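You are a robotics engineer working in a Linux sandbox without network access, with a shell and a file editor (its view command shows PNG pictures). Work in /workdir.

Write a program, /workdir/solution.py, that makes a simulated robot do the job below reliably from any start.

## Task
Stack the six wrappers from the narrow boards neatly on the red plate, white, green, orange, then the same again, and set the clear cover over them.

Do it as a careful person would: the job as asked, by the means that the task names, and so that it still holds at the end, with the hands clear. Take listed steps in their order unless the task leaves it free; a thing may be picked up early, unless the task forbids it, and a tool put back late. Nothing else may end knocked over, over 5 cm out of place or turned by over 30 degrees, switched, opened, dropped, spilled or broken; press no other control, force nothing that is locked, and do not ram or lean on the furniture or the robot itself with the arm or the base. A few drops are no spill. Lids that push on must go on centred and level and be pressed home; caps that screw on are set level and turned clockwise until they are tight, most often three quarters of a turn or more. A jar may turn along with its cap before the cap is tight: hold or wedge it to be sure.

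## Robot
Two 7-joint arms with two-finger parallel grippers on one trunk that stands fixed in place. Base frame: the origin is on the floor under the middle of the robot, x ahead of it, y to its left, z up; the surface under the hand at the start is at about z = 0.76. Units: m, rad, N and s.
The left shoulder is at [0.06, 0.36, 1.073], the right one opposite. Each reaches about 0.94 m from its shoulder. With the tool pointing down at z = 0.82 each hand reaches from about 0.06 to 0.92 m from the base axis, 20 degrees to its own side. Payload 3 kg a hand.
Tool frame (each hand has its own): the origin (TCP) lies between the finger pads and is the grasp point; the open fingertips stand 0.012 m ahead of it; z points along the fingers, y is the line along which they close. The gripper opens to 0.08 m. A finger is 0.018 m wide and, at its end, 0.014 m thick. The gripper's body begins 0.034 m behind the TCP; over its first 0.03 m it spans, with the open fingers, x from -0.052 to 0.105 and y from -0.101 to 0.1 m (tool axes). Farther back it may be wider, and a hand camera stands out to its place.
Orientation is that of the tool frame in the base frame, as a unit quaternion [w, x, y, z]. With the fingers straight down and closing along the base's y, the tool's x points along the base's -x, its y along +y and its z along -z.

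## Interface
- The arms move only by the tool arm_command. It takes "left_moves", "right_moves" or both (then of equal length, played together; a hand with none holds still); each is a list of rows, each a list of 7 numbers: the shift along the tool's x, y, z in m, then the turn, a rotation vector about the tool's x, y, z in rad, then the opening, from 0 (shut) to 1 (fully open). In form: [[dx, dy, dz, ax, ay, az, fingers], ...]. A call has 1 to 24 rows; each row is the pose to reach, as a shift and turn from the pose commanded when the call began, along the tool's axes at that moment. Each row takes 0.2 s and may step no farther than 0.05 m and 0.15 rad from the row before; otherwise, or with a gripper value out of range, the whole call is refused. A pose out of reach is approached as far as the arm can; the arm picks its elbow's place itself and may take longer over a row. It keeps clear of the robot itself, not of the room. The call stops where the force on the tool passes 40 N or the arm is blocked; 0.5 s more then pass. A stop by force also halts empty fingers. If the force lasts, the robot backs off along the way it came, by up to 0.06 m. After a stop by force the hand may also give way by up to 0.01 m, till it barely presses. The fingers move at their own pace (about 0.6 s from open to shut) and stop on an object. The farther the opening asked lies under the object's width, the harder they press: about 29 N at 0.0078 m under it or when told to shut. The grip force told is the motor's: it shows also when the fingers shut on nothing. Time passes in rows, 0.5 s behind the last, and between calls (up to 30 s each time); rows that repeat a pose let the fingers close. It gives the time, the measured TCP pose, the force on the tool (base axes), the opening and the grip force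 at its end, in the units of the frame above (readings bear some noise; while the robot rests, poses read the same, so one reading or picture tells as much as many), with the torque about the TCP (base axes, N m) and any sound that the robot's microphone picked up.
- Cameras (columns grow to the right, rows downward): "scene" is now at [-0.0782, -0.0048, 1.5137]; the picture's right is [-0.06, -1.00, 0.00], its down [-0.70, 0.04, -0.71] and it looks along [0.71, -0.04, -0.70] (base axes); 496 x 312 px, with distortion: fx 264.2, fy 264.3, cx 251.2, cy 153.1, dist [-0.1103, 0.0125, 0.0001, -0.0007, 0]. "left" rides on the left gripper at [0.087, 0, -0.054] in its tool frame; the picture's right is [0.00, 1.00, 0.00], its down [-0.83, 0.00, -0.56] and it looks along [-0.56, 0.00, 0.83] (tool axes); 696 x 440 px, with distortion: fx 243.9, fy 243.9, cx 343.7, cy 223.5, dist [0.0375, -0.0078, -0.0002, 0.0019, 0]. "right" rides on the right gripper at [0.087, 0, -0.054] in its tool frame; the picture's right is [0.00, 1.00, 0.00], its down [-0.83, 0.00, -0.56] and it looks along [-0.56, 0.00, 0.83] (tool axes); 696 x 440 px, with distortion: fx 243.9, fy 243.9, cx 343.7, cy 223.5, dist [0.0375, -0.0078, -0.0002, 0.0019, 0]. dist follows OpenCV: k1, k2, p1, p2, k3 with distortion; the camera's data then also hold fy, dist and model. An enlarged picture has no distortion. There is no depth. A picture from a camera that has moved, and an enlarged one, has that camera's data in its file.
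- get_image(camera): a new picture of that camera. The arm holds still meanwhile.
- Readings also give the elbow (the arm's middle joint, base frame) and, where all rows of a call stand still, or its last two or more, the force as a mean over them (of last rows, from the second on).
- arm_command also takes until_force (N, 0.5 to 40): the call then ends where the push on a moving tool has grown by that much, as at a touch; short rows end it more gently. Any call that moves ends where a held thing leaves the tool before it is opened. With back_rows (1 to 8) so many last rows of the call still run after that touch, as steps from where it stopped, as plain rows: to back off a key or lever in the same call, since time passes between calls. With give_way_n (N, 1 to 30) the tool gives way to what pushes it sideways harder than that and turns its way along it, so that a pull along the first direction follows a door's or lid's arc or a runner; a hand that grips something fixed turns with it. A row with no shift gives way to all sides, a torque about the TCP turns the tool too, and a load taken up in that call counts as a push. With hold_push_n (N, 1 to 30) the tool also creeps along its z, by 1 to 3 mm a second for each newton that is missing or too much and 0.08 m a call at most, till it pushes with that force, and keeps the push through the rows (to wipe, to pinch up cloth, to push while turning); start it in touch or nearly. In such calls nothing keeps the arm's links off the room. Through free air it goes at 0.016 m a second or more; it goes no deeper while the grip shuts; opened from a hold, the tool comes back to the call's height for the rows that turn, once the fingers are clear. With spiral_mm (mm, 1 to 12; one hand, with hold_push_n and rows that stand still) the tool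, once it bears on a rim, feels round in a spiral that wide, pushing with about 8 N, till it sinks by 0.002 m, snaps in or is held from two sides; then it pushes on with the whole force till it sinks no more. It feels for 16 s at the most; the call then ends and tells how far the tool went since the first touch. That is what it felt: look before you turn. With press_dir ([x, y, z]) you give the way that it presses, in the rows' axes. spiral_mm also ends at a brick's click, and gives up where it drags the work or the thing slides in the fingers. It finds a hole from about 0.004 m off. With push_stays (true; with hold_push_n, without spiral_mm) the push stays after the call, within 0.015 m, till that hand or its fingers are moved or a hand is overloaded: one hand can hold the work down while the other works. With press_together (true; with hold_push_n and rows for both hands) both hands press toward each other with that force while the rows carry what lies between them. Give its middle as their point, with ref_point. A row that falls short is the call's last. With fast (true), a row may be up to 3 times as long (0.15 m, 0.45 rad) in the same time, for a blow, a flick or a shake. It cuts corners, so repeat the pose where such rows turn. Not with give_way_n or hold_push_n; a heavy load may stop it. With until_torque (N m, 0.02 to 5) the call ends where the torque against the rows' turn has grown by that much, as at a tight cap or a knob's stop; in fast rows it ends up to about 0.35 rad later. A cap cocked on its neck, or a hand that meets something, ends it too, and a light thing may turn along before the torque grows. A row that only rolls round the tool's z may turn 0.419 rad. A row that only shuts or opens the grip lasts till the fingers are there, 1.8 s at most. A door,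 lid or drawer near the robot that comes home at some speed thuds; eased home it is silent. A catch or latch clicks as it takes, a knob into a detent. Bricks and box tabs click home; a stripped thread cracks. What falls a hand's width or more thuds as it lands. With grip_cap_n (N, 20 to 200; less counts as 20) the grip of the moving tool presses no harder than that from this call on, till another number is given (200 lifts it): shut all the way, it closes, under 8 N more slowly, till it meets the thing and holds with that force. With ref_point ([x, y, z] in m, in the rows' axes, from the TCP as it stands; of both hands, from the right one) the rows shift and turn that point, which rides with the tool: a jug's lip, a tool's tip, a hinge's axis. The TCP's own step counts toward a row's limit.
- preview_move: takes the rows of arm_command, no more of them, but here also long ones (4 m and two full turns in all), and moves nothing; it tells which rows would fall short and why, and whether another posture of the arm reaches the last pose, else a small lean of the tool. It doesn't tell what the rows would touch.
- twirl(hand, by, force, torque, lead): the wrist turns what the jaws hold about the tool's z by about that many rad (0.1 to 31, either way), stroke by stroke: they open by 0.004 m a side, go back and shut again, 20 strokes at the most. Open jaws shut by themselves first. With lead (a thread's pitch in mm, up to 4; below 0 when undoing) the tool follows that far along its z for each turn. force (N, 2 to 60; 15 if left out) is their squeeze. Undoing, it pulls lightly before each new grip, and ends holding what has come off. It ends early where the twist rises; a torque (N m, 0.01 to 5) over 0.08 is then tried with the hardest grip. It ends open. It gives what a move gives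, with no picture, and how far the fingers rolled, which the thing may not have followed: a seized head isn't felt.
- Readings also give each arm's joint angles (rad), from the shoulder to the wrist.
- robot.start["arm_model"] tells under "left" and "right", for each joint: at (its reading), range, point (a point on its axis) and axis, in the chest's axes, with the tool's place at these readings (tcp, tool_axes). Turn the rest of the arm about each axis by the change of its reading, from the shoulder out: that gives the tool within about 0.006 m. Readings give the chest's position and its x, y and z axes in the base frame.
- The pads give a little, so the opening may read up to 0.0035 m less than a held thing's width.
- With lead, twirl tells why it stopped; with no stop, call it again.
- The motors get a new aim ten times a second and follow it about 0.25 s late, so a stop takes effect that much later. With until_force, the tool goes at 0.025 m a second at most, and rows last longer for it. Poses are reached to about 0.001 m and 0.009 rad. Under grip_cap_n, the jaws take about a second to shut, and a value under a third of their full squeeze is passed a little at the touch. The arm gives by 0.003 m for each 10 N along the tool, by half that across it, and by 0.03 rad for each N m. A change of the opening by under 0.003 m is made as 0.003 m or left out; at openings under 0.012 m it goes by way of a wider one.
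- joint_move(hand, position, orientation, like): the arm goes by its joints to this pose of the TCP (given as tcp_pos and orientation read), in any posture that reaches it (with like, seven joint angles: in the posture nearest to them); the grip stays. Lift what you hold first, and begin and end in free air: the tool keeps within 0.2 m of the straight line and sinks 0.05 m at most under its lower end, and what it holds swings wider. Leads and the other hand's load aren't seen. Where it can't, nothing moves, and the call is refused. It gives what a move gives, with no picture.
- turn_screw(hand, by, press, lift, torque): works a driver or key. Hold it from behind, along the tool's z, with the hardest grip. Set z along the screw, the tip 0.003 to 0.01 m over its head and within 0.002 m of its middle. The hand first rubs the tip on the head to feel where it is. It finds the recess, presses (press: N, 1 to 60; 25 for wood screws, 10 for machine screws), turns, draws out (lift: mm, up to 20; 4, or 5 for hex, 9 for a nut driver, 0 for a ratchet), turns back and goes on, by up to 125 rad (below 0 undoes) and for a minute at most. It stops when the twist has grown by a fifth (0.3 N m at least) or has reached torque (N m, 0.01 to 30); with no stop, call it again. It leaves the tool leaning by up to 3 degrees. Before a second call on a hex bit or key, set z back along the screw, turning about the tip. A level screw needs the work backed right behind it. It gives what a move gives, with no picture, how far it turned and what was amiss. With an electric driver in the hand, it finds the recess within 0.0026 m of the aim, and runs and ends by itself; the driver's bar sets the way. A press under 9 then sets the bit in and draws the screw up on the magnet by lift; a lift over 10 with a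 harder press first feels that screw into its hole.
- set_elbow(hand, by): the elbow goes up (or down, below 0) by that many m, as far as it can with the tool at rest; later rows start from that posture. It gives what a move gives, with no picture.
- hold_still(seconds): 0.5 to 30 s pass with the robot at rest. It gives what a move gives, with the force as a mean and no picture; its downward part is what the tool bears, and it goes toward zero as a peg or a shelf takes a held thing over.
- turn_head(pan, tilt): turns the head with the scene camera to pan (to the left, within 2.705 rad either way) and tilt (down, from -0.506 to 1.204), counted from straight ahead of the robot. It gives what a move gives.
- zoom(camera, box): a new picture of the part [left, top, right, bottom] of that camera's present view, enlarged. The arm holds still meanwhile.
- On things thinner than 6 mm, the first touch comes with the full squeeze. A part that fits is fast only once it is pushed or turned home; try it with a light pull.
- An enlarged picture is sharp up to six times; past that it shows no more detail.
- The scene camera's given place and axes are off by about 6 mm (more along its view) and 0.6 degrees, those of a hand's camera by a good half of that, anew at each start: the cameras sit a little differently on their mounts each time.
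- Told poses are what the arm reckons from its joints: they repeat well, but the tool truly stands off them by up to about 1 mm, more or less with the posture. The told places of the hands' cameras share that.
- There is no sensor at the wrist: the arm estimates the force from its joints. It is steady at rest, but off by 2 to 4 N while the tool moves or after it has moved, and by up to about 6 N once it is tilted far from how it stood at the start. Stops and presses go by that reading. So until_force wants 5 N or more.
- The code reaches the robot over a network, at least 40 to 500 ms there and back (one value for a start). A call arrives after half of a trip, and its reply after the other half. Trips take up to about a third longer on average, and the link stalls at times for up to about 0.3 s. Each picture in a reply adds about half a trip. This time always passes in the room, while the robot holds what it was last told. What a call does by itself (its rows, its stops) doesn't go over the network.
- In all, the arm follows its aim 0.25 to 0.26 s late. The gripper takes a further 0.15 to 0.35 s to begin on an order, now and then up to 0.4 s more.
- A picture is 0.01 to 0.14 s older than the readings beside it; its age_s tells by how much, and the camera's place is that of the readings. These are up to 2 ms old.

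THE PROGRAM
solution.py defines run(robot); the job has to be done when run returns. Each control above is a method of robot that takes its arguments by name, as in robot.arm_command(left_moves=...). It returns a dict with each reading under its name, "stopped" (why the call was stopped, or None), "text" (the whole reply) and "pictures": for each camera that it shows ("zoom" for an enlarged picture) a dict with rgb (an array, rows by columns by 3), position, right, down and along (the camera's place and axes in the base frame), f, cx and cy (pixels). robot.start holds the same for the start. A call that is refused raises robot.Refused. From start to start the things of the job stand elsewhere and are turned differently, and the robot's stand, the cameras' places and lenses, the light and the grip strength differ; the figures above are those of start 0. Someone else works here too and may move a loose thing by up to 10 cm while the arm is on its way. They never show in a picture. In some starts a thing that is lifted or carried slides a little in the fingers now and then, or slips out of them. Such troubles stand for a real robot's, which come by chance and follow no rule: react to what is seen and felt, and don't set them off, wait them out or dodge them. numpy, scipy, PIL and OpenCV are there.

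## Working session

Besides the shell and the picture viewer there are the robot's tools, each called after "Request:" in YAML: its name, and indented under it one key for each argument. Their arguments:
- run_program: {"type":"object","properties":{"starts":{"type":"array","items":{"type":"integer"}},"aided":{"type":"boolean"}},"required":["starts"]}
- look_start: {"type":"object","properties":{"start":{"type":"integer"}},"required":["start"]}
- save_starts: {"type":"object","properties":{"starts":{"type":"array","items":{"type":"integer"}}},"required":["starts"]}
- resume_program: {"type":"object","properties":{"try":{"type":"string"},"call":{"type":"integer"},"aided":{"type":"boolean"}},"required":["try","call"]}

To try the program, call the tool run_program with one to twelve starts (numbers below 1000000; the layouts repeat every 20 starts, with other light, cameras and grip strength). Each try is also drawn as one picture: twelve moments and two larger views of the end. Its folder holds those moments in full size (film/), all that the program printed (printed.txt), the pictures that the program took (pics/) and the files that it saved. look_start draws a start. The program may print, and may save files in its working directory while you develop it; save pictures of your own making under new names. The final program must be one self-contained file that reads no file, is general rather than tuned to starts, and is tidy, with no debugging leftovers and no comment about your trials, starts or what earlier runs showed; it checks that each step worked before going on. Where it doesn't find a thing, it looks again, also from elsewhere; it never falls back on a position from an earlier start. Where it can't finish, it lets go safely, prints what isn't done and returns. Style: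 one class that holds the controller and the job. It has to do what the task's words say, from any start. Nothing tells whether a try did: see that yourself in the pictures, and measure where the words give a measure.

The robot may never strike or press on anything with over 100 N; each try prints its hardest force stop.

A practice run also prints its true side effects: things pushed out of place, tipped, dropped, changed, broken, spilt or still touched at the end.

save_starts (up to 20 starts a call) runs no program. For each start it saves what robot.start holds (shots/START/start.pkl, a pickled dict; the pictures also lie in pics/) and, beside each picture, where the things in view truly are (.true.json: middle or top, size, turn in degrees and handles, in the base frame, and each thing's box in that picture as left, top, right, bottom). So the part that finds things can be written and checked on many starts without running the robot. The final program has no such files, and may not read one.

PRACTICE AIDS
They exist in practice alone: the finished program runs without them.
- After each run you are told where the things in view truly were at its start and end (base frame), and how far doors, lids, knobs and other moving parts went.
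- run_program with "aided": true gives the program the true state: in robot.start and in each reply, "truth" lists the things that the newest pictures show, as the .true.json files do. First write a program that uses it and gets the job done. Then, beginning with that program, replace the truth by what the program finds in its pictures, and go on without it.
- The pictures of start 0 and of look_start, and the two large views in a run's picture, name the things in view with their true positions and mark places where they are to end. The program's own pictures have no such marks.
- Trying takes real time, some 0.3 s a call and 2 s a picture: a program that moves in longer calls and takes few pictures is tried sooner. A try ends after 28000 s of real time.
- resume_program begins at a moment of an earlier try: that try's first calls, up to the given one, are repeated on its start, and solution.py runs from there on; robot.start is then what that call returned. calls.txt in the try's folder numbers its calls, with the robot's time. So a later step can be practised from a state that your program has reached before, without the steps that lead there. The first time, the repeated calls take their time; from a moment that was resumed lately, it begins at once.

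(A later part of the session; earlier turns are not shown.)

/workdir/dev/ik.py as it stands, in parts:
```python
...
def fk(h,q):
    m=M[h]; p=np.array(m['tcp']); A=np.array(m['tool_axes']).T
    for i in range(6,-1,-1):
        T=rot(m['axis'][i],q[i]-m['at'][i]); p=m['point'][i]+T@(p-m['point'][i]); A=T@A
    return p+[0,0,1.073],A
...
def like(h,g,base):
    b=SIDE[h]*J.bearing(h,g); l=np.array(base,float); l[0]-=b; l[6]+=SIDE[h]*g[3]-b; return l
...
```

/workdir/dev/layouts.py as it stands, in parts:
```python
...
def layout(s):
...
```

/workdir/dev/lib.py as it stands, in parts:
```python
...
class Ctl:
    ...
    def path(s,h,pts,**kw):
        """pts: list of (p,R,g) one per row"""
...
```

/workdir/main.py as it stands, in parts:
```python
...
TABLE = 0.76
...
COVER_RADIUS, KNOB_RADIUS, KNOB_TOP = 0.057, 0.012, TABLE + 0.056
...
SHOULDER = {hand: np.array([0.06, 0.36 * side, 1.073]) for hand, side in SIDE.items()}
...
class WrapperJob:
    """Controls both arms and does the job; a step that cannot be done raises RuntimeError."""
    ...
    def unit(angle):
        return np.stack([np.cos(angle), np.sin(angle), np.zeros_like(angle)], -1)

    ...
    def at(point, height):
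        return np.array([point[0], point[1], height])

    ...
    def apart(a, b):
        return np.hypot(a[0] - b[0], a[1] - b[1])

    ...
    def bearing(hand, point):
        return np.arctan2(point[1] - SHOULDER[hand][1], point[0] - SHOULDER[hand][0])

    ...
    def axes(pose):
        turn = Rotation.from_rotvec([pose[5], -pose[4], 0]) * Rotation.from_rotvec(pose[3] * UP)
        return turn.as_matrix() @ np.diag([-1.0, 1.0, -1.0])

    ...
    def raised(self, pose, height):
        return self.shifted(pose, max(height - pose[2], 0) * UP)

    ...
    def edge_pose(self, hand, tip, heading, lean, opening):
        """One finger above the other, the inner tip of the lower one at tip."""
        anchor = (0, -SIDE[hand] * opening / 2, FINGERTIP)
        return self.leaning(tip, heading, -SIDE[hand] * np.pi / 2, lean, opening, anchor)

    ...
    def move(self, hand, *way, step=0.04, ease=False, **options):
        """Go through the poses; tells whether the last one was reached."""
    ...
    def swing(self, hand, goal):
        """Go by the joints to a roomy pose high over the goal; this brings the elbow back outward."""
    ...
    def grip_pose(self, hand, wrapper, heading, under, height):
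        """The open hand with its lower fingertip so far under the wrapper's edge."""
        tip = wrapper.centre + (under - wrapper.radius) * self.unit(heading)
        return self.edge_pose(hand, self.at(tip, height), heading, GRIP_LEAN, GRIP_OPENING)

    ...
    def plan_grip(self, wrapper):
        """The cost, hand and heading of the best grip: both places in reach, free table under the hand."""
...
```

```bash
cd /workdir && tail -45 runs/019_start19/log.txt | cut -c1-260; ls runs/019_start19; echo; cat runs/019_start14/log.txt | cut -c1-260
```

```text
[ 75   163] laid al -2.3 sd -1.4 r 40.1 sup 80
[ 75   163]    true stack w[2. 0.] g[0. 0.] o[ 0. -3.] bed [ 1.7 -1. ]
[ 77   168]    swing r [0.56, 0.14, 0.89] 5.0s [0.2, 0.7, 0.9, 1.7, -1.2, 1.1, 0.2]
[ 79   170] hover white right err [0.2 0.1 0.7] r 40.9 over 16.9 head -12 slant 0.00 sup 61
[ 83   182] taken gap 1.8
[ 85   186] bed [ 751.2 -214.2  772.2] plate err [0.7 0.4 9. ] gap 1.8
[ 88   192] held al -3.9 sd 0.1 sup 65 aim [0. 0. 0.] plate [-0.9 -1.   0. ]
[ 90   196] laid al -2.9 sd -0.2 r 39.7 sup 80
[ 90   196]    true stack w[2. 0.] g[0. 0.] o[ 0. -3.] w[-1. -2.] bed [ 1.2 -1.2]
[ 92   201]    swing r [0.53, 0.04, 0.89] 5.2s [-0.4, 0.8, 1.4, 2.0, -1.5, 1.2, 0.3]
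[ 94   204] hover green right err [ 0.8 -0.6  0.7] r 39.8 over 15.8 head -11 slant 0.00 sup 56
[ 98   215] taken gap 1.8
[100   218] bed [ 751.1 -214.6  773.6] plate err [0.9 0.3 9. ] gap 1.8
[103   225] held al -0.6 sd -0.2 sup 49 aim [0. 0. 0.] plate [-0.9 -1.4  0. ]
[105   228] laid al -0.4 sd -0.9 r 39.6 sup 82
[105   228]    true stack w[2. 0.] g[0. 0.] o[ 0. -3.] w[-1. -2.] g[ 0. -2.] bed [ 1.1 -1.6]
[107   234]    swing r [0.58, 0.23, 0.89] 5.9s [0.5, 0.7, 0.5, 1.4, -1.0, 0.9, -0.2]
[109   236] hover orange right err [1.8 0.8 0.7] r 40.7 over 15.7 head -11 slant 0.35 sup 60
[113   248] taken gap 2.0
[115   252] bed [ 750.9 -214.1  775. ] plate err [0.7 0.5 9. ] gap 2.0
[118   259] held al 0.6 sd -1.1 sup 69 aim [0. 0. 0.] plate [-0.7 -1.5  0. ]
[120   264] laid al 1.0 sd -1.0 r 40.4 sup 85
[120   264]    true stack w[2. 0.] g[0. 0.] o[ 0. -3.] w[-1. -2.] g[ 0. -2.] o[ 2. -1.] bed [ 0.9 -1.1]
[123   271]    swing r [0.58, -0.58, 1.02] 7.3s [-1.7, 1.0, 1.6, 2.0, -1.0, 1.4, -1.0]
[126   277]    swing l [0.74, 0.22, 0.89] 3.7s [-0.9, 0.9, 1.2, 2.0, -1.7, 0.5, -2.1]
[128   280] knob spot err [-2. -2. 28.] measured err [ 1.   2.5 31.3] [770.  209.5 819.3]
[130   282] knob spot err [-2. -2. 28.] measured err [ 1.   1.7 30.4] [770.  208.7 818.4]
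[135   292]    STOP arm_command stopped in row 3 (left hand): the held thing left the tool; the commanded pose is now the measured one
[135   292]    move short left [ 16.5 391.2   0.7 450.6 137.2 294.3   0. ] [-0.66, 1.12, 1.0, 1.74, -1.98, 0.5, -1.92]
[138   299]    swing l [0.58, 0.58, 1.02] 4.4s [-1.7, 1.0, 1.6, 2.0, -1.0, 1.4, -1.0]
[141   307]    swing r [0.74, 0.16, 0.9] 5.9s [0.4, 0.9, 0.3, 1.3, -0.5, 0.3, -2.8]
[143   309] knob spot err [-3.4 -2.5 28. ] measured err [ 1.7 -2.4 33.8] [761.7 206.6 821.8]
[147   319]    swing r [0.58, -0.58, 1.02] 7.4s [-1.7, 1.0, 1.6, 2.0, -1.0, 1.4, -1.0]
[149   321] survey [] plate err [6.9 7.9 9. ] knob err [ 0.  9. 28.]
[151   328]    swing r [0.75, 0.15, 0.89] 6.8s [0.4, 0.9, 0.3, 1.3, -0.6, 0.3, -2.8]
[153   331] knob spot err [-4. -1. 28.] measured err [ 0.7  0.4 31.9] [770.7 154.4 819.9]
[155   333] knob spot err [-4. -3. 28.] measured err [ 0.2 -0.1 30.4] [770.2 153.9 818.4]
[161   345] cover over [ 756.9 -205.1  779. ]
[164   352]    STOP arm_command stopped in row 9 (right hand): the force on the tool changed by as much as was asked; the commanded pose now lies on the row's line, as far along as the tool got
[164   352]    move short right [ 0.4 -0.1  8.8  0.   0.7  6.7  0. ] [0.4, 0.83, -0.34, 1.88, -0.67, -0.36, -2.37]
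[167   356] knob spot err [-3.5 -4.8 18. ] measured err [ 0.1 -0.6 25.6] [ 758.1 -206.6  823.6]
[169   359] knob spot err [-3.9 -4.6 18. ] measured err [ 0.1 -0.9 26. ] [ 758.1 -206.9  824. ]
Done: six wrappers are stacked on the plate under the cover.
[171   366]    swing r [0.58, -0.58, 1.02] 7.2s [-1.7, 1.0, 1.6, 2.0, -1.0, 1.4, -0.9]
[172   368] end
c007.pkl
c007.png
c008.pkl
c008.png
c009.pkl
c009.png
c013.pkl
c013.png
c015.pkl
c015.png
c017.pkl
c017.png
c019.pkl
c019.png
c021.pkl
c021.png
c026.pkl
c026.png
c028.pkl
c028.png
c030.pkl
c030.png
c032.pkl
c032.png
c034.pkl
c034.png
c040.pkl
c040.png
c043.pkl
c043.png
c045.pkl
c045.png
c049.pkl
c049.png
c055.pkl
c055.png
c058.pkl
c058.png
c060.pkl
c060.png
c064.pkl
c064.png
c070.pkl
c070.png
c073.pkl
c073.png
c075.pkl
c075.png
c079.pkl
c079.png
c085.pkl
c085.png
c088.pkl
c088.png
c090.pkl
c090.png
c094.pkl
c094.png
c100.pkl
c100.png
c103.pkl
c103.png
c105.pkl
c105.png
c109.pkl
c109.png
c115.pkl
c115.png
c118.pkl
c118.png
c120.pkl
c120.png
c121.pkl
c121.png
c128.pkl
c128.png
c130.pkl
c130.png
c143.pkl
c143.png
c145.pkl
c145.png
c149.pkl
c149.png
c153.pkl
c153.png
c155.pkl
c155.png
c161.pkl
c161.png
c167.pkl
c167.png
c169.pkl
c169.png
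calls.txt
film
film.png
log.txt
pics
printed.txt
solution.py

[  2     4]    swing l [0.58, 0.58, 1.02] 4.5s [-1.7, 1.0, 1.6, 2.0, -1.0, 1.4, -1.0]
[  5    11]    swing r [0.58, -0.58, 1.02] 5.1s [-1.7, 1.0, 1.6, 2.0, -1.0, 1.4, -0.9]
[ 11    19]    swing l [0.5, 0.15, 1.05] 6.1s [-1.0, 0.6, 1.6, 2.1, -0.6, 1.2, 0.9]
[ 13    20] survey [('o', 'err [10.   4.8  0.7]'), ('o', 'err [7.  1.5 0.7]'), ('w', 'err [7.6 2.  0.7]'), ('g', 'err [-1.6 -0.9  0.7]'), ('w', 'err [-0.9 -0.2  0.7]'), ('g', 'err [-2.8 -7.8  0.7]')] plate err [7.1 5.4 9. ] knob err [-1.  1. 28.]
[ 21    34] calib left True [ 3.   0.   6.6 -1.6  8.3 -1. ]
[ 23    38]    swing l [0.58, 0.58, 1.02] 3.9s [-1.7, 0.8, 1.5, 2.0, -0.8, 1.2, -1.1]
[ 32    55] calib right True [-1.2  0.  -1.9 -4.8 -2.5 -0.7]
[ 34    59]    swing r [0.58, -0.58, 1.02] 3.4s [-1.7, 1.0, 1.6, 2.0, -1.0, 1.4, -1.0]
[ 37    63]    swing l [0.42, 0.16, 0.89] 3.0s [-1.0, 0.3, 1.6, 2.4, -1.3, 0.7, 0.1]
[ 39    66] hover white left err [-1.2  0.1  0.7] r 41.5 over 18.5 head 7 slant 0.00 sup 60
[ 43    75] taken gap 1.9
[ 45    79] bed [ 477.1 -167.7  768. ] plate err [1.1 1.3 9. ] gap 1.9
[ 48    84] held al -1.0 sd 0.1 sup 70 aim [0. 0. 0.] plate [-0.7 -1.5  0. ]
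[ 50    87] laid al -2.0 sd 1.2 r 40.3 sup 75
[ 50    87]    true stack w[0. 2.] bed [1.1 1.3]
[ 52    92]    swing l [0.58, 0.58, 1.02] 4.9s [-1.7, 1.0, 1.6, 2.0, -1.0, 1.4, -0.9]
[ 55    97]    swing r [0.43, -0.49, 0.89] 2.9s [-2.0, 0.7, 1.5, 2.4, -1.2, 0.4, -1.2]
[ 56   100]    TEXT right hand out of reach, approached as far as the arm can: row 8 (row 8: the arm would meet the robot's body; short by 0.019 m and 0.0 rad)
[ 56   100]    move short right [-0.2  0.6 19.  -0.9 -0.9  0.9  0. ] [-2.45, 0.18, 1.76, 2.95, -0.85, -0.27, -1.48]
[ 58   103]    swing r [0.43, -0.49, 0.89] 3.1s [-2.0, 0.7, 1.5, 2.4, -1.2, 0.4, -1.2]
[ 59   107]    TEXT right hand out of reach, approached as far as the arm can: row 8 (row 8: the arm would meet the robot's body; short by 0.018 m and 0.0 rad)
[ 59   107]    move short right [ 0.  -0.2 17.8  3.6  0.7  0.7  0. ] [-2.42, 0.17, 1.72, 2.95, -0.86, -0.29, -1.47]
[ 61   110]    swing r [0.43, -0.49, 0.89] 3.1s [-2.0, 0.7, 1.5, 2.4, -1.2, 0.4, -1.2]
[ 62   113]    TEXT right hand out of reach, approached as far as the arm can: row 8 (row 8: the arm would meet the robot's body; short by 0.018 m and 0.0 rad)
[ 62   113]    move short right [ 0.5 -0.4 18.   2.1 -0.9 -1.2  0. ] [-2.42, 0.17, 1.73, 2.95, -0.86, -0.28, -1.47]
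Not done: the right arm does not get to [ 0.4 -0.5  0.9]. 1 of 6 wrappers are stacked.
[ 64   117]    swing r [0.58, -0.58, 1.02] 3.7s [-1.7, 1.0, 1.6, 2.0, -1.0, 1.4, -1.0]
[ 65   119] end
```

```bash
cd /workdir && cat dev/layouts.py; python dev/layouts.py; cat dev/ik.py
```

```text
import json,pickle,numpy as np
def layout(s):
    T={}
    for c in ['scene','left','right']:
        for t in json.load(open(f'/workdir/shots/{s}/pics/000_{c}.true.json'))['things']:
            T[(t['name'],tuple(t['centre']))]=t
    W=[(k[0].split()[0],np.array(k[1])) for k in T if 'wrapper' in k[0]]
    W.sort(key=lambda w:-w[1][1])
    out=[]
    for g in (W[:3],W[3:]):
        u=g[2][1]-g[0][1]; u[2]=0; u/=np.linalg.norm(u); d=np.array([-u[1],u[0],0])
        out+=[(n,p,d) for n,p in g]
    get=lambda n:[np.array(k[1]) for k in T if k[0]==n][0]
    return out,get('red plate'),get('clear cover')
import sys,pickle; sys.path[:0]=['/workdir','/workdir/dev']
from main import *; from layouts import *
np.set_printoptions(precision=2,suppress=True,linewidth=170)
class R: pass
r=R(); r.start=pickle.load(open('/workdir/shots/0/start.pkl','rb')); J=WrapperJob(r); M=r.start['arm_model']
def rot(a,t):
    K=np.array([[0,-a[2],a[1]],[a[2],0,-a[0]],[-a[1],a[0],0]]); return np.eye(3)+np.sin(t)*K+(1-np.cos(t))*K@K
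def fk(h,q):
    m=M[h]; p=np.array(m['tcp']); A=np.array(m['tool_axes']).T
    for i in range(6,-1,-1):
        T=rot(m['axis'][i],q[i]-m['at'][i]); p=m['point'][i]+T@(p-m['point'][i]); A=T@A
    return p+[0,0,1.073],A
def nearest(h,goal,like,n=6):
    G=J.axes(goal); lo,hi=np.array(M[h]['range']).T; best=None; rng=np.random.default_rng(0)
    def f(q):
        p,A=fk(h,q); return np.r_[p-goal[:3],0.2*(A-G).ravel(),0.003*(q-like)]
    for k in range(n):
        q=least_squares(f,np.clip(like+(k>0)*rng.normal(0,1,7),lo+.01,hi-.01),bounds=(lo,hi),max_nfev=40).x
        if np.linalg.norm(f(q)[:12])<0.003 and (best is None or np.linalg.norm(q-like)<np.linalg.norm(best-like)): best=q
    return best
def like(h,g,base):
    b=SIDE[h]*J.bearing(h,g); l=np.array(base,float); l[0]-=b; l[6]+=SIDE[h]*g[3]-b; return l
if __name__=='__main__':
  G={'hover':[],'knob':[],'knobplate':[],'park':[]}
  for s in range(0,20,2):
    W,P,C=layout(s); J.plate=P; J.knob=J.at(C,KNOB_TOP); J.stack=P
    for n,p,d in (W[0],W[2],W[3],W[5]):
        w=SimpleNamespace(centre=p,radius=0.04,heading=np.arctan2(d[1],d[0])); _,h,hd=J.plan_grip(w)
        G['hover'].append((h,J.raised(J.grip_pose(h,w,hd,0,0.87),0.98)))
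    h=J.cover_hand(); G['knob'].append((h,J.raised(J.knob_pose(h,J.knob+0.17*UP,0.06,CAMERA),0.98))); G['knobplate'].append((h,J.raised(J.knob_pose(h,P+0.22*UP,0.06,CAMERA),0.98)))
  G['park']=[('left',J.leaning(np.array([0.58,0.58,1.02]),0.0,-1.2,0.0,0.08))]
  for base in ([-0.9,0.8,1.0,2.1,-1.3,0.8,1.0],[-1.0,1.0,1.2,2.1,-1.3,1.0,0.8]):
    print(base)
    for k,v in G.items():
        Q=[nearest(h,g,like(h,g,base),3) for h,g in v]; Q=np.array([q for q in Q if q is not None])
        print(' ',k,len(Q),'/',len(v),'min',Q.min(0),'max',Q.max(0))
```

```bash
cd /workdir && cat > /tmp/l.py <<'E'
import sys,pickle; sys.path[:0]=['/workdir','/workdir/dev']
from ik import *
for s in range(20):
    W,P,C=layout(s); J.plate=P; J.knob=J.at(C,KNOB_TOP); J.stack=P
    o=[]
    for n,p,d in W:
        w=SimpleNamespace(centre=p,radius=0.04,heading=np.arctan2(d[1],d[0])); c,h,hd=J.plan_grip(w)
        g=J.grip_pose(h,w,hd,0,0.77)
        o.append('%s%s(%.2f,%.2f)h%.0f b%.0f d%.2f'%(n[0],h[0].upper(),p[0],p[1],np.degrees(hd),np.degrees(J.bearing(h,g)),J.apart(g,SHOULDER[h])))
    print(s,'P',P[:2],'C',C[:2]); print('    ',' '.join(o))
print(M['right']['range'])
E
python /tmp/l.py; cat dev/exp_sweep.py dev/exp_cfg.py; cat runs/019_start14/calls.txt | sed -n 50,60p | cut -c1-200
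```

```text
0 P [ 0.64 -0.11] C [0.85 0.14]
     oL(0.52,0.31)h16 b-8 d0.43 wL(0.55,0.21)h16 b-19 d0.49 gL(0.58,0.11)h16 b-28 d0.56 oR(0.61,-0.29)h-8 b8 d0.52 gR(0.59,-0.40)h-8 b-4 d0.50 wR(0.58,-0.50)h-8 b-16 d0.50
1 P [ 0.51 -0.2 ] C [0.77 0.09]
     oL(0.52,0.21)h-5 b-20 d0.45 wL(0.51,0.10)h-5 b-32 d0.49 gL(0.50,-0.00)h-5 b-42 d0.54 oR(0.63,-0.38)h-1 b-2 d0.54 gR(0.61,-0.48)h-13 b-12 d0.53 wR(0.59,-0.58)h-13 b-23 d0.54
2 P [ 0.62 -0.29] C [ 0.7  -0.09]
     oR(0.49,0.08)h7 b48 d0.59 wR(0.50,-0.02)h7 b39 d0.53 gR(0.51,-0.13)h7 b29 d0.48 oR(0.51,-0.53)h8 b-23 d0.45 gR(0.52,-0.63)h8 b-33 d0.51 wR(0.54,-0.74)h8 b-41 d0.58
3 P [ 0.67 -0.1 ] C [0.85 0.2 ]
     oL(0.68,0.30)h-18 b-4 d0.59 wL(0.64,0.20)h-18 b-15 d0.57 gL(0.61,0.10)h-18 b-25 d0.57 oR(0.72,-0.32)h-6 b4 d0.63 gR(0.71,-0.43)h-6 b-6 d0.62 wR(0.70,-0.53)h-6 b-16 d0.63
4 P [ 0.51 -0.19] C [0.67 0.05]
     oL(0.46,0.20)h-1 b-23 d0.40 wL(0.46,0.10)h-1 b-35 d0.45 gR(0.46,-0.01)h-1 b44 d0.51 oR(0.48,-0.41)h-4 b-7 d0.39 gR(0.47,-0.52)h-4 b-22 d0.41 wR(0.47,-0.62)h-4 b-35 d0.46
5 P [ 0.6  -0.16] C [0.87 0.14]
     oL(0.58,0.24)h-3 b-14 d0.50 wL(0.57,0.13)h-3 b-25 d0.53 gL(0.56,0.03)h-3 b-35 d0.57 oR(0.70,-0.36)h-10 b1 d0.61 gR(0.68,-0.46)h-10 b-9 d0.60 wR(0.66,-0.57)h-10 b-19 d0.60
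6 P [ 0.66 -0.19] C [0.89 0.1 ]
     oR(0.64,0.19)h14 b45 d0.77 wR(0.63,0.09)h-6 b40 d0.70 gR(0.62,-0.01)h-6 b33 d0.63 oR(0.69,-0.42)h-13 b-5 d0.60 gR(0.67,-0.52)h-13 b-15 d0.59 wR(0.64,-0.62)h-13 b-25 d0.61
7 P [ 0.56 -0.17] C [0.78 0.12]
     oL(0.55,0.23)h-5 b-15 d0.48 wL(0.54,0.13)h-5 b-27 d0.51 gL(0.54,0.02)h-5 b-37 d0.55 oR(0.60,-0.36)h-3 b-0 d0.50 gR(0.59,-0.47)h-3 b-12 d0.51 wR(0.59,-0.57)h-3 b-23 d0.54
8 P [ 0.72 -0.16] C [0.9  0.21]
     oR(0.64,0.27)h24 b48 d0.82 wR(0.68,0.17)h24 b41 d0.79 gR(0.72,0.08)h24 b34 d0.76 oR(0.69,-0.36)h-6 b-0 d0.59 gR(0.68,-0.47)h-6 b-10 d0.59 wR(0.67,-0.57)h-6 b-20 d0.61
9 P [ 0.63 -0.17] C [0.87 0.1 ]
     oL(0.71,0.28)h-27 b-6 d0.62 wL(0.66,0.19)h-27 b-15 d0.59 gR(0.61,0.10)h-27 b42 d0.70 oR(0.57,-0.39)h18 b-4 d0.48 gR(0.61,-0.49)h18 b-15 d0.53 wR(0.64,-0.59)h18 b-23 d0.60
10 P [ 0.49 -0.15] C [0.65 0.09]
     oL(0.49,0.24)h-12 b-16 d0.41 wL(0.47,0.14)h-12 b-30 d0.43 gL(0.45,0.04)h-12 b-42 d0.48 oR(0.52,-0.37)h-12 b-0 d0.43 gR(0.50,-0.47)h-12 b-14 d0.42 wR(0.48,-0.57)h-12 b-28 d0.44
11 P [ 0.56 -0.29] C [ 0.69 -0.03]
     oR(0.45,0.11)h11 b52 d0.59 wR(0.47,0.01)h11 b44 d0.52 gR(0.49,-0.09)h11 b33 d0.48 oR(0.55,-0.49)h9 b-16 d0.47 gR(0.56,-0.59)h9 b-27 d0.53 wR(0.58,-0.69)h9 b-35 d0.59
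12 P [ 0.62 -0.2 ] C [0.88 0.12]
     oR(0.60,0.20)h1 b48 d0.75 wR(0.58,0.10)h-10 b44 d0.67 gR(0.56,-0.01)h-10 b38 d0.59 oR(0.65,-0.39)h-1 b-3 d0.56 gR(0.65,-0.49)h-1 b-13 d0.57 wR(0.65,-0.59)h-1 b-23 d0.60
13 P [ 0.65 -0.3 ] C [0.86 0.01]
     oR(0.61,0.12)h-9 b43 d0.71 wR(0.59,0.01)h-9 b37 d0.63 gR(0.58,-0.09)h-9 b30 d0.56 oR(0.66,-0.50)h10 b-15 d0.58 gR(0.67,-0.61)h10 b-24 d0.63 wR(0.69,-0.71)h10 b-31 d0.70
14 P [ 0.48 -0.17] C [0.68 0.21]
     oL(0.44,0.26)h7 b-16 d0.36 wL(0.45,0.16)h7 b-30 d0.41 gL(0.46,0.06)h7 b-40 d0.48 oR(0.47,-0.38)h3 b-4 d0.37 gR(0.47,-0.49)h3 b-19 d0.40 wR(0.48,-0.59)h3 b-31 d0.45
15 P [ 0.62 -0.2 ] C [0.75 0.04]
     oR(0.57,0.24)h8 b51 d0.76 wR(0.56,0.13)h-3 b46 d0.68 gR(0.56,0.03)h-3 b40 d0.61 oR(0.68,-0.39)h-1 b-3 d0.58 gR(0.67,-0.49)h-1 b-13 d0.59 wR(0.67,-0.60)h-1 b-22 d0.63
16 P [ 0.58 -0.15] C [0.77 0.09]
     oL(0.47,0.24)h13 b-18 d0.40 wL(0.49,0.14)h13 b-29 d0.46 gL(0.52,0.04)h13 b-38 d0.53 oR(0.58,-0.37)h18 b-3 d0.49 gR(0.62,-0.47)h18 b-13 d0.54 wR(0.65,-0.57)h18 b-22 d0.60
17 P [ 0.59 -0.25] C [ 0.74 -0.02]
     oR(0.59,0.17)h-13 b47 d0.73 wR(0.57,0.07)h-13 b42 d0.64 gR(0.55,-0.04)h-13 b36 d0.56 oR(0.54,-0.46)h23 b-15 d0.47 gR(0.58,-0.56)h23 b-24 d0.54 wR(0.62,-0.66)h23 b-30 d0.62
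18 P [ 0.63 -0.1 ] C [0.75 0.17]
     oL(0.60,0.28)h-2 b-9 d0.52 wL(0.60,0.17)h-2 b-20 d0.54 gL(0.59,0.07)h-2 b-30 d0.58 oR(0.65,-0.30)h-19 b7 d0.56 gR(0.61,-0.40)h-19 b-3 d0.52 wR(0.58,-0.50)h-19 b-15 d0.50
19 P [ 0.75 -0.21] C [0.77 0.21]
     oR(0.61,0.23)h8 b48 d0.78 wR(0.59,0.13)h-12 b45 d0.70 gR(0.57,0.03)h-12 b39 d0.62 oR(0.71,-0.42)h-11 b-5 d0.62 gR(0.69,-0.52)h-11 b-15 d0.62 wR(0.67,-0.63)h-11 b-24 d0.63
[[-2.86234, 2.86234], [-1.72788, 1.72788], [-2.86234, 2.86234], [0.10472, 3.03687], [-2.86234, 2.86234], [-0.57596, 3.12414], [-3.64774, 2.07694]]
import sys,pickle; sys.path[:0]=['/workdir','/workdir/dev']
import main, cv2, numpy as np
from main import *
exec(open('/workdir/dev/exp_cfg.py').read())
def run(robot):
    sys.stdout=open('log.txt','w')
    J=WrapperJob(robot); d=pickle.load(open(STATE,'rb')); vars(J).update(d['state']); hand=d['cam']
    bed=J.bed(); heading=J.bearing(hand,bed); e=J.unit(heading); col=ORDER[J.stacked]
    def tr(r):
        return sorted([t for t in r['truth'] if 'wrapper' in t['name'] and J.apart(t['centre'],bed)<0.1],key=lambda t:t['centre'][2])
    for k,(name,aim) in enumerate(SEQ):
        main.ROLL=PATHS[name]; way=J.roll_poses(hand,bed+aim*0.001*e,heading)
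        J.move(hand,way[0],way[0],step=0.015); r=robot.get_image(camera=hand); t=tr(r)[-1]
        q=J.measured(hand); tip=q[:3]+J.axes(q)[:,2]*0.012; oc=np.array(t['own_corners'])-tip; low=oc[np.argsort(oc[:,2])[:2]].mean(0)
        J.move(hand,*way[1:],step=0.008)
        r=robot.get_image(camera=hand); v=J.view_of(r['pictures'][hand],hand); top=bed+0.0007*UP
        pts,_=J.wrapper_outline(v,col,top,angles=heading+np.radians(np.arange(-70,71,2))); f=J.fit_round(pts,top,0.04,25,slack=1e-5)
        cv2.imwrite(f'z{k:02d}_{name}_{aim}.png',cv2.resize(r['pictures'][hand]['rgb'][160:310,220:420,::-1].copy(),None,fx=2,fy=2))
        print(name,aim,'low %.1f %.1f'%(1000*low@e,-1000*low[2]),'held','none' if f is None else '%.1f (%d)'%(1000*(f.centre-bed)@e,f.support),'true',' '.join('%s%.1f'%(t['name'][0],1000*(np.array(t['centre'])-bed)@e) for t in tr(r)),flush=True)
        J.move(hand,*way[::-1][1:],J.shifted(way[0],0.02*UP),step=0.008)
STATE='/workdir/runs/012_start1/c125.pkl'
PATHS={'A':((0.003, 0.077, 32), (0.0115, 0.0675, 32), (0.023, 0.0585, 32), (0.035, 0.050, 31),(0.045, 0.0405, 29),(0.053, 0.030, 27), (0.060, 0.021, 24), (0.065, 0.012, 22)),
'T':((-0.010,0.078,32),(0.002,0.072,32),(0.014,0.066,32),(0.026,0.059,32),(0.037,0.051,31),(0.046,0.041,29),(0.053,0.030,27),(0.060,0.021,24),(0.065,0.012,22))}
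SEQ=[('A',a) for a in (0,0,-4,-2,0,1,2,3,4,6,0)]+[('T',a) for a in (0,-2,2,4,6,8,0)]
50 87.1 s get_image
51 88.5 s arm_command
52 92.0 s joint_move
53 94.0 s arm_command
54 94.8 s arm_command
55 96.9 s joint_move
56 100.2 s arm_command
57 101.3 s arm_command
58 103.3 s joint_move
59 106.7 s arm_command
60 107.8 s arm_command
```

```bash
cd /workdir && cat > dev/exp_near.py <<'E'
import sys,pickle; sys.path[:0]=['/workdir','/workdir/dev']
import main, cv2, numpy as np
from main import *
np.set_printoptions(precision=2,suppress=True,linewidth=170)
def run(robot):
    sys.stdout=open('log.txt','w')
    J=WrapperJob(robot); hand='right'
    def show(tag,ok=None):
        r=J.reading; print(tag,ok,'t %.1f'%r['time'],np.array(r[hand+'_joint angles']),'elbow',np.array(r[hand+'_elbow']),[l[:150] for l in r['text'].split('\n') if 'short' in l or 'leant' in l or 'elbow w' in l],flush=True)
    for c,h in (((0.47,-0.486),0.05),((0.47,-0.38),0.05),((0.43,-0.37),0.0)):
        w=SimpleNamespace(centre=np.array([*c,0.78]),radius=0.04)
        hover=J.grip_pose(hand,w,h,-0.006,TABLE+0.11); low=J.grip_pose(hand,w,h,-0.006,TABLE+0.04)
        print('---',c)
        J.swing(hand,hover); show('swing')
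        J.reading=robot.set_elbow(hand=hand,by=-0.15); show('elbow'); print(J.reading['text'][:200])
        ok=J.move(hand,J.raised(hover,0.98),hover,hover); show('hover',ok)
        ok=J.move(hand,low,step=0.01); show('low',ok)
        ok=J.move(hand,*[low]*20); show('still',ok)
        ok=J.move(hand,hover,step=0.005); show('up',ok)
        J.reading=robot.set_elbow(hand=hand,by=-0.1); show('elbow')
        ok=J.move(hand,hover,low,step=0.01); show('low',ok)
        ok=J.move(hand,hover,step=0.005); show('up',ok)
E
cp dev/exp_near.py solution.py
```

```text
(no output)
```

Request:
resume_program:
  try: "019_start14"
  call: 54

```text
start 14: the program ran to its end; ended at 180 s after 30 calls; force stops 0; side effects: none; picture: runs/020_start14/film.png
truly, at the start (base frame, m): white wrapper middle [0.449, 0.159, 0.78], its own corners [[0.48, 0.134, 0.781], [0.473, 0.19, 0.781], [0.418, 0.183, 0.78], [0.424, 0.127, 0.78]], 100% lying open; white wrapper middle [0.478, -0.591, 0.78], its own corners [[0.508, -0.618, 0.781], [0.504, -0.562, 0.781], [0.448, -0.565, 0.78], [0.451, -0.621, 0.78]], 100% lying open; green wrapper middle [0.461, 0.055, 0.78], its own corners [[0.493, 0.03, 0.781], [0.485, 0.085, 0.781], [0.429, 0.08, 0.78], [0.437, 0.024, 0.78]], 100% lying open; green wrapper middle [0.472, -0.486, 0.78], its own corners [[0.501, -0.512, 0.781], [0.499, -0.456, 0.781], [0.443, -0.46, 0.78], [0.444, -0.517, 0.78]], 100% lying open; orange wrapper middle [0.437, 0.263, 0.78], its own corners [[0.468, 0.239, 0.781], [0.461, 0.295, 0.781], [0.406, 0.287, 0.78], [0.411, 0.231, 0.78]], 100% lying open; orange wrapper middle [0.466, -0.381, 0.78], its own corners [[0.496, -0.408, 0.781], [0.492, -0.352, 0.781], [0.436, -0.354, 0.78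], [0.44, -0.411, 0.78]], 100% lying open; clear cover middle [0.684, 0.207, 0.788], turned 64.0 degrees; red plate middle [0.476, -0.169, 0.77], turned -91.0 degrees; narrow board middle [0.462, 0.161, 0.77], turned -83.0 degrees; dumpling middle [0.806, -0.133, 0.772]; dumpling middle [0.822, -0.201, 0.774]; dumpling middle [0.842, -0.123, 0.772]; dumpling middle [0.829, -0.272, 0.774]; dumpling middle [0.856, -0.193, 0.774]; narrow board middle [0.485, -0.485, 0.77], turned -87.0 degrees; dumpling middle [0.878, -0.127, 0.773]
truly, at the end (base frame, m): white wrapper middle [0.476, -0.167, 0.769], its own corners [[0.472, -0.207, 0.769], [0.515, -0.171, 0.769], [0.48, -0.128, 0.769], [0.435, -0.163, 0.769]], 100% lying open; green wrapper middle [0.461, 0.055, 0.78], its own corners [[0.493, 0.03, 0.781], [0.485, 0.085, 0.781], [0.429, 0.08, 0.78], [0.437, 0.024, 0.78]], 100% lying open; green wrapper middle [0.472, -0.486, 0.78], its own corners [[0.501, -0.512, 0.781], [0.499, -0.456, 0.781], [0.443, -0.46, 0.78], [0.444, -0.517, 0.78]], 100% lying open; orange wrapper middle [0.437, 0.263, 0.78], its own corners [[0.468, 0.239, 0.781], [0.461, 0.295, 0.781], [0.406, 0.287, 0.78], [0.411, 0.231, 0.78]], 100% lying open; orange wrapper middle [0.466, -0.381, 0.78], its own corners [[0.496, -0.408, 0.781], [0.492, -0.352, 0.781], [0.436, -0.354, 0.78], [0.44, -0.411, 0.78]], 100% lying open; clear cover middle [0.684, 0.207, 0.788], turned 64.0 degrees; red plate middle [0.476, -0.169, 0.77], turned -91.0 degrees; narrow board middle [0.485, -0.485, 0.77], turned -87.0 degrees
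truly, parts that move: second roller swivel turns from 0 (shut) to 360 (open) degrees: 0 at the start, 0 to 0 on the way, 0 at the end
```

```bash
cd /workdir && cat runs/020_start14/log.txt | cut -c1-300
```

```text
--- (0.47, -0.486)
swing None t 97.7 [-1.97  0.72  1.5   2.44 -1.23  0.38 -1.18] elbow [ 0.05 -0.59  1.31] []
elbow None t 99.3 [-1.97  1.31  1.62  2.42 -1.61  0.9  -1.08] elbow [ 0.02 -0.67  1.16] []
time: 99.3
left_tcp_pos: [0.5802, 0.5801, 1.0201]
left_orientation: [0.001, 0.564, 0.826, -0.001]
left_contact_force: [-1.9, -0.1, -0.5]
left_wrist_torque: [0.1, -0.17, -0.01]
left_finger_gap: 0.0794

hover False t 103.0 [-2.46  0.17  1.76  2.95 -0.88 -0.28 -1.45] elbow [ 0.08 -0.45  1.39] ["right hand out of reach, approached as far as the arm can: row 7 (row 7: the arm would meet the robot's body; short by 0.019 m and 0.0 rad)"]
low True t 105.7 [-1.34  0.47  0.83  2.94 -0.01 -0.58 -2.25] elbow [ 0.16 -0.53  1.33] ['right hand out of reach, approached as far as the arm can: row 9 (row 9: joint 6 at its end (1 is at the shoulder); short by 0.003 m and 0.0 rad)']
still True t 110.3 [-1.34  0.47  0.83  2.94 -0.01 -0.58 -2.25] elbow [ 0.16 -0.53  1.33] []
up True t 113.7 [-2.13  0.18  1.5   2.98 -0.55 -0.33 -1.72] elbow [ 0.1  -0.46  1.38] []
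elbow None t 116.3 [-1.91  0.73  1.7   2.86  1.16 -0.54 -3.26] elbow [ 0.07 -0.58  1.32] []
low True t 118.5 [-1.41  0.51  0.92  2.94  0.09 -0.58 -2.35] elbow [ 0.16 -0.54  1.32] []
up True t 121.9 [-2.18  0.26  1.63  3.01 -0.23 -0.31 -1.99] elbow [ 0.08 -0.47  1.38] []
--- (0.47, -0.38)
swing None t 127.7 [-1.69  0.56  1.51  2.44 -1.36  0.36 -0.73] elbow [ 0.12 -0.54  1.34] []
elbow None t 129.3 [-1.69  1.18  1.63  2.44 -1.7   0.9  -0.7 ] elbow [ 0.11 -0.66  1.2 ] []
time: 129.3
left_tcp_pos: [0.5801, 0.5801, 1.0202]
left_orientation: [0.001, 0.564, 0.826, -0.001]
left_contact_force: [-0.9, -1.0, -0.2]
left_wrist_torque: [0.07, 0.01, -0.06]
left_finger_gap: 0.0794
hover True t 134.3 [-2.05  0.36  1.66  2.76 -2.33  0.13  0.21] elbow [ 0.09 -0.49  1.37] []
low True t 136.3 [-1.65  0.63  1.2   2.73 -2.52  0.39  0.22] elbow [ 0.12 -0.57  1.31] []
still True t 140.9 [-1.65  0.62  1.2   2.73 -2.52  0.39  0.22] elbow [ 0.12 -0.58  1.31] []
up True t 144.3 [-2.04  0.36  1.66  2.76 -2.33  0.13  0.21] elbow [ 0.09 -0.49  1.37] []
elbow None t 145.6 [-2.07  0.64  1.59  2.84 -2.11  0.35 -0.19] elbow [ 0.04 -0.56  1.33] []
low True t 147.8 [-1.78  0.83  1.23  2.78 -2.42  0.53 -0.06] elbow [ 0.08 -0.62  1.26] []
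up True t 151.2 [-2.07  0.63  1.59  2.84 -2.11  0.34 -0.18] elbow [ 0.04 -0.56  1.33] []
--- (0.43, -0.37)
swing None t 155.6 [-1.65  0.53  1.51  2.44 -1.38  0.37 -0.62] elbow [ 0.13 -0.53  1.34] []
elbow None t 157.3 [-1.64  1.2   1.65  2.44 -1.74  0.97 -0.6 ] elbow [ 0.12 -0.66  1.19] []
time: 157.3
left_tcp_pos: [0.5799, 0.5801, 1.0202]
left_orientation: [0.001, 0.564, 0.826, -0.001]
left_contact_force: [-1.2, 0.0, -0.6]
left_wrist_torque: [-0.12, -0.12, 0.18]
left_finger_gap: 0.0794
hover False t 161.1 [-2.66  0.6   2.32  2.96 -1.31  0.24 -0.7 ] elbow [-0.03 -0.48  1.36] ["right hand out of reach, approached as far as the arm can: row 5 (row 5: the arm would meet the robot's body; short by 0.012 m and 0.0 rad)"]
low True t 165.4 [-1.73  0.52  1.3   2.85 -2.61  0.41  0.43] elbow [ 0.11 -0.55  1.34] []
still True t 169.9 [-1.73  0.52  1.3   2.85 -2.61  0.41  0.43] elbow [ 0.11 -0.55  1.34] []
up True t 173.3 [-2.36  0.39  1.96  2.89 -2.33  0.17  0.28] elbow [ 0.05 -0.48  1.38] []
elbow None t 174.2 [-2.35  0.39  1.96  2.89 -2.33  0.17  0.28] elbow [ 0.05 -0.48  1.38] []
low True t 176.4 [-1.71  0.49  1.3   2.84 -2.63  0.39  0.48] elbow [ 0.12 -0.54  1.34] []
up True t 179.8 [-2.37  0.37  1.98  2.88 -2.36  0.15  0.32] elbow [ 0.05 -0.47  1.38] []
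```

```bash
cd /workdir && cat > /tmp/l.py <<'E'
import sys,pickle; sys.path[:0]=['/workdir','/workdir/dev']
from ik import *
h='right'
def manifold(h,goal,q0):
    G=J.axes(goal); lo,hi=np.array(M[h]['range']).T
    for q5 in np.arange(-2.8,-0.1,0.3):
        def f(q):
            p,A=fk(h,q); return np.r_[p-goal[:3],0.2*(A-G).ravel(),0.1*(q[4]-q5),0.0005*(q[2]-1.5)]
        r=least_squares(f,np.clip(np.r_[q0[:4],q5,q0[5],q0[6]-(q5-q0[4])],lo+.01,hi-.01),bounds=(lo,hi),max_nfev=60)
        print('  ',r.x,'%.4f'%np.linalg.norm(r.fun[:13]))
for c,hd in (((0.47,-0.486),0.05),((0.43,-0.37),0.0)):
    w=SimpleNamespace(centre=np.array([*c,0.78]),radius=0.04)
    for z in (0.96,0.87,0.77):
        g=J.grip_pose(h,w,hd,-0.006,z); print(c,z); manifold(h,g,np.array([-1.9,0.9,1.5,2.7,-1.8,0.6,-0.5]))
E
python /tmp/l.py
```

```text
(0.47, -0.486) 0.96
   [-2.7   0.24  2.17  2.49 -2.8  -0.34  0.66] 0.0000
   [-2.86  0.19  2.25  2.53 -2.52 -0.35  0.33] 0.0041
   [-2.86  0.17  2.17  2.59 -2.26 -0.35  0.01] 0.0154
   [-2.41  1.73  1.67  2.89 -1.77  1.23 -1.12] 0.0155
   [-2.45  1.39  1.74  2.87 -1.6   0.93 -1.11] 0.0000
   [-2.62  0.83  1.9   2.89 -1.3   0.39 -1.19] 0.0000
   [-2.78  0.63  2.08  2.94 -1.    0.19 -1.38] 0.0000
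   [-2.86  0.56  2.22  2.97 -0.71  0.12 -1.6 ] 0.0032
   [-2.86  0.52  2.28  2.98 -0.43  0.08 -1.81] 0.0124
(0.47, -0.486) 0.87
   [-1.93  0.34  1.35  2.55 -2.8  -0.08  0.52] 0.0000
   [-1.99  0.37  1.33  2.6  -2.5  -0.05  0.13] 0.0000
   [-2.09  0.45  1.35  2.67 -2.2   0.02 -0.27] 0.0000
   [-2.3   0.96  1.43  2.8  -1.91  0.47 -0.85] 0.0015
   [-2.22  0.45  1.43  2.77 -1.66  0.02 -0.85] 0.0193
   [ 0.48  0.2  -1.2   2.82 -1.26 -0.58 -0.97] 0.0074
   [-0.62  0.06 -0.08  2.9  -1.   -0.45 -1.29] 0.0001
   [-1.93  0.14  1.27  2.96 -0.7  -0.37 -1.59] 0.0000
   [-2.09  0.22  1.5   3.   -0.4  -0.34 -1.85] 0.0000
(0.47, -0.486) 0.77
   [-1.62  0.65  0.93  2.54 -2.8   0.19  0.28] 0.0000
   [-1.86  0.86  1.02  2.6  -2.5   0.32 -0.25] 0.0000
   [-2.22  1.39  1.1   2.71 -2.27  0.73 -0.92] 0.0090
   [-2.18  1.29  1.12  2.69 -2.15  0.67 -0.93] 0.0326
   [-2.11  1.14  1.13  2.66 -2.01  0.54 -0.93] 0.0556
   [-0.38  0.43 -0.33  2.72 -1.08 -0.58 -1.23] 0.0476
   [-0.52  0.42 -0.16  2.78 -0.86 -0.58 -1.44] 0.0345
   [-0.72  0.43  0.08  2.83 -0.63 -0.58 -1.68] 0.0239
   [-0.96  0.47  0.37  2.87 -0.37 -0.58 -1.94] 0.0166
(0.43, -0.37) 0.96
   [-2.86  0.36  2.62  2.7  -2.86 -0.22  1.03] 0.0340
   [-2.86  0.38  2.51  2.79 -2.53 -0.13  0.57] 0.0393
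   [-2.86  0.45  2.42  2.91 -2.14 -0.02  0.1 ] 0.0380
   [-2.19  1.73  1.78  3.04 -1.78  1.39 -0.72] 0.0222
   [-2.34  1.29  1.94  3.04 -1.59  0.94 -0.69] 0.0146
   [-2.58  0.88  2.2   3.04 -1.36  0.51 -0.74] 0.0192
   [-2.74  0.73  2.4   3.04 -1.11  0.35 -0.88] 0.0296
   [-2.86  0.65  2.59  3.04 -0.83  0.28 -1.07] 0.0401
   [-2.86  0.67  2.63  3.04 -0.6   0.3  -1.24] 0.0507
(0.43, -0.37) 0.87
   [-2.66  0.21  2.46  2.8  -2.8   0.04  1.  ] 0.0000
   [-2.44  0.3   2.12  2.85 -2.5   0.1   0.54] 0.0000
   [-2.29  0.55  1.81  2.95 -2.2   0.3   0.01] 0.0000
   [-2.27  0.9   1.68  3.02 -2.    0.59 -0.38] 0.0144
   [-2.4   0.64  1.91  3.   -1.8   0.35 -0.39] 0.0345
   [-2.86  0.35  2.4   3.02 -1.41  0.   -0.65] 0.0437
   [-1.56 -0.4   1.25  3.04 -1.05 -0.58 -0.7 ] 0.0215
   [-1.69 -0.34  1.44  3.04 -0.85 -0.58 -0.86] 0.0329
   [-1.92 -0.25  1.73  3.04 -0.59 -0.58 -1.08] 0.0463
(0.43, -0.37) 0.77
   [-1.4   0.46  1.06  2.79 -2.8   0.43  0.73] 0.0000
   [-1.96  1.15  1.11  2.91 -2.54  0.81 -0.25] 0.0054
   [-1.94  1.11  1.16  2.9  -2.43  0.79 -0.27] 0.0289
   [-1.93  1.06  1.22  2.89 -2.31  0.76 -0.29] 0.0524
   [-1.91  0.98  1.27  2.88 -2.18  0.71 -0.31] 0.0756
   [-1.88  0.84  1.33  2.86 -2.04  0.62 -0.32] 0.0985
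   [-2.29 -0.39  2.08  2.98 -0.78 -0.58 -0.92] 0.0657
   [ 0.67  0.33 -0.84  3.01 -0.56 -0.58 -1.12] 0.0571
   [ 0.37  0.28 -0.5   3.03 -0.33 -0.58 -1.34] 0.0514
```

```bash
cd /workdir && cat > /tmp/l.py <<'E'
import sys,pickle; sys.path[:0]=['/workdir','/workdir/dev']
from ik import *
h='right'; lo,hi=np.array(M[h]['range']).T
def solve(goal,like):
    G=J.axes(goal)
    def f(q):
        p,A=fk(h,q); return np.r_[p-goal[:3],0.2*(A-G).ravel(),0.002*(q-like)]
    r=least_squares(f,like,bounds=(lo,hi),max_nfev=60); return r.x,np.linalg.norm(r.fun[:12])
for rel in (-0.3,0.0,0.4,0.8):
  for d in (0.33,0.37,0.41,0.45,0.5):
    out=''
    for z,lean in ((0.77,32),(0.87,32),(0.96,15)):
        g=J.edge_pose(h,J.at(SHOULDER[h]+d*J.unit(0.0),z),rel,np.radians(lean),0.03)
        l=like(h,g,[-1.6,0.7,1.4,2.6,-2.4,0.4,0.0+np.pi/2]); q,e=solve(g,l)
        out+=' %s%s'%(np.round(q,1),' ' if e<0.001 else '!')
    print(rel,d,out)
E
python /tmp/l.py
```

```text
-0.3 0.33  [-1.6  0.7  1.2  2.9 -2.5  0.8  0.5]  [-2.2  0.7  1.8  3.  -2.   0.7  0.1]  [-1.  -0.3  0.9  2.5 -2.9 -0.6  1.6]!
-0.3 0.37  [-1.5  0.7  1.2  2.8 -2.4  0.8  0.5]  [-2.   0.6  1.7  2.9 -2.   0.6  0.2]  [-1.4 -0.2  1.3  2.4 -2.9 -0.6  1.6]!
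-0.3 0.41  [-1.4  0.8  1.1  2.7 -2.3  0.8  0.4]  [-1.8  0.5  1.6  2.7 -2.   0.6  0.2]  [-1.9 -0.2  1.8  2.2 -2.9 -0.6  1.6]!
-0.3 0.45  [-1.3  0.8  1.1  2.5 -2.3  0.8  0.3]  [-1.6  0.5  1.5  2.6 -1.9  0.6  0.2]  [-1.7  1.   1.8  2.5 -1.3  1.1 -0.4] 
-0.3 0.5  [-1.2  0.9  1.1  2.4 -2.2  0.8  0.3]  [-1.4  0.7  1.3  2.5 -1.9  0.6  0.1]  [-1.6  0.9  1.7  2.4 -1.3  1.1 -0.4] 
0.0 0.33  [-1.7  0.8  1.1  2.8 -2.6  0.6  0.2]  [-2.2  0.7  1.7  3.  -2.1  0.4 -0.1]  [-0.8 -0.2  0.7  2.5 -2.9 -0.6  1.3] 
0.0 0.37  [-1.6  0.8  1.1  2.7 -2.5  0.6  0.2]  [-2.   0.6  1.6  2.8 -2.1  0.4 -0. ]  [-1.3 -0.1  1.2  2.4 -2.9 -0.6  1.3]!
0.0 0.41  [-1.5  0.9  1.1  2.6 -2.4  0.6  0.1]  [-1.8  0.5  1.5  2.7 -2.1  0.4 -0. ]  [-2.  -0.1  1.9  2.2 -2.9 -0.6  1.3]!
0.0 0.45  [-1.4  0.9  1.1  2.5 -2.4  0.6  0. ]  [-1.6  0.6  1.4  2.6 -2.   0.4 -0.1]  [-2.5 -0.2  2.4  2.1 -2.9 -0.6  1.3]!
0.0 0.5  [-1.3  1.   1.1  2.4 -2.3  0.6 -0.1]  [-1.5  0.7  1.3  2.5 -1.9  0.5 -0.2]  [-1.6  1.   1.7  2.4 -1.3  1.  -0.7] 
0.4 0.33  [-1.7  0.9  1.   2.8 -2.6  0.4 -0.3]  [-2.1  0.5  1.6  2.8 -2.2  0.1 -0.3]  [-2.9  0.1  2.7  2.5 -2.9 -0.6  0.8]!
0.4 0.37  [-1.6  0.9  1.   2.7 -2.5  0.4 -0.4]  [-1.9  0.5  1.4  2.7 -2.2  0.  -0.3]  [-0.7 -0.   0.6  2.4 -2.9 -0.6  0.8]!
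0.4 0.41  [-1.5  0.9  1.   2.6 -2.4  0.4 -0.4]  [-1.6  0.5  1.3  2.6 -2.1  0.  -0.4]  [-2.9 -0.1  2.8  2.2 -2.9 -0.6  0.9]!
0.4 0.45  [-1.4  1.   1.   2.5 -2.3  0.3 -0.5]  [-1.6  0.7  1.3  2.6 -1.8  0.2 -0.7]  [-2.9 -0.2  2.8  2.1 -2.8 -0.6  0.8]!
0.4 0.5  [-1.3  1.   1.   2.3 -2.1  0.3 -0.6]  [-1.5  0.9  1.3  2.5 -1.7  0.4 -0.9]  [-1.6  1.1  1.7  2.4 -1.3  1.  -1.2] 
0.8 0.33  [-1.6  0.8  0.9  2.7 -2.4  0.1 -0.8]  [-1.7  0.4  1.2  2.7 -2.3 -0.3 -0.6]  [-2.7  0.1  2.6  2.5 -2.9 -0.6  0.4]!
0.8 0.37  [-1.4  0.8  0.9  2.6 -2.2  0.  -0.9]  [-1.5  0.4  1.   2.6 -2.4 -0.3 -0.5]  [-1.8  0.1  1.7  2.4 -2.9 -0.6  0.4]!
0.8 0.41  [-1.3  0.8  0.8  2.5 -2.1  0.  -1. ]  [-1.9  1.1  1.4  2.7 -1.5  0.5 -1.6]  [-1.9  1.2  1.8  2.6 -1.2  1.1 -1.6] 
0.8 0.45  [-1.5  1.   1.   2.5 -1.8  0.2 -1.4]  [-1.8  1.1  1.4  2.6 -1.5  0.5 -1.6]  [-1.7  1.2  1.7  2.5 -1.2  1.1 -1.6] 
0.8 0.5  [-1.4  1.2  1.   2.3 -1.7  0.4 -1.5]  [-1.6  1.2  1.3  2.5 -1.5  0.6 -1.6]  [-1.6  1.2  1.7  2.4 -1.2  1.1 -1.6] 
```

```bash
cd /workdir && python dev/mont.py /tmp/m.png 2 696 runs/019_start19/c121.png runs/019_start19/c161.png runs/019_start19/c167.png runs/019_start19/c169.png && cat dev/mont.py | head -20
```

```text
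import sys,glob
from PIL import Image, ImageDraw
out=sys.argv[1]; cols=int(sys.argv[2]); w=int(sys.argv[3]); fs=[]
for a in sys.argv[4:]: fs+=sorted(glob.glob(a))
ims=[Image.open(f).convert('RGB') for f in fs]
h=max(int(i.height*w/i.width) for i in ims)
W=Image.new('RGB',(cols*w,h*((len(ims)+cols-1)//cols)))
for k,(i,f) in enumerate(zip(ims,fs)):
    i=i.resize((w,int(i.height*w/i.width)),Image.LANCZOS); d=ImageDraw.Draw(i); t=f.split('/')[-1][:-4]
    d.rectangle([0,0,6*len(t)+4,12],fill=0); d.text((2,0),t,fill=(255,255,0))
    W.paste(i,(w*(k%cols),h*(k//cols)))
W.save(out)
```

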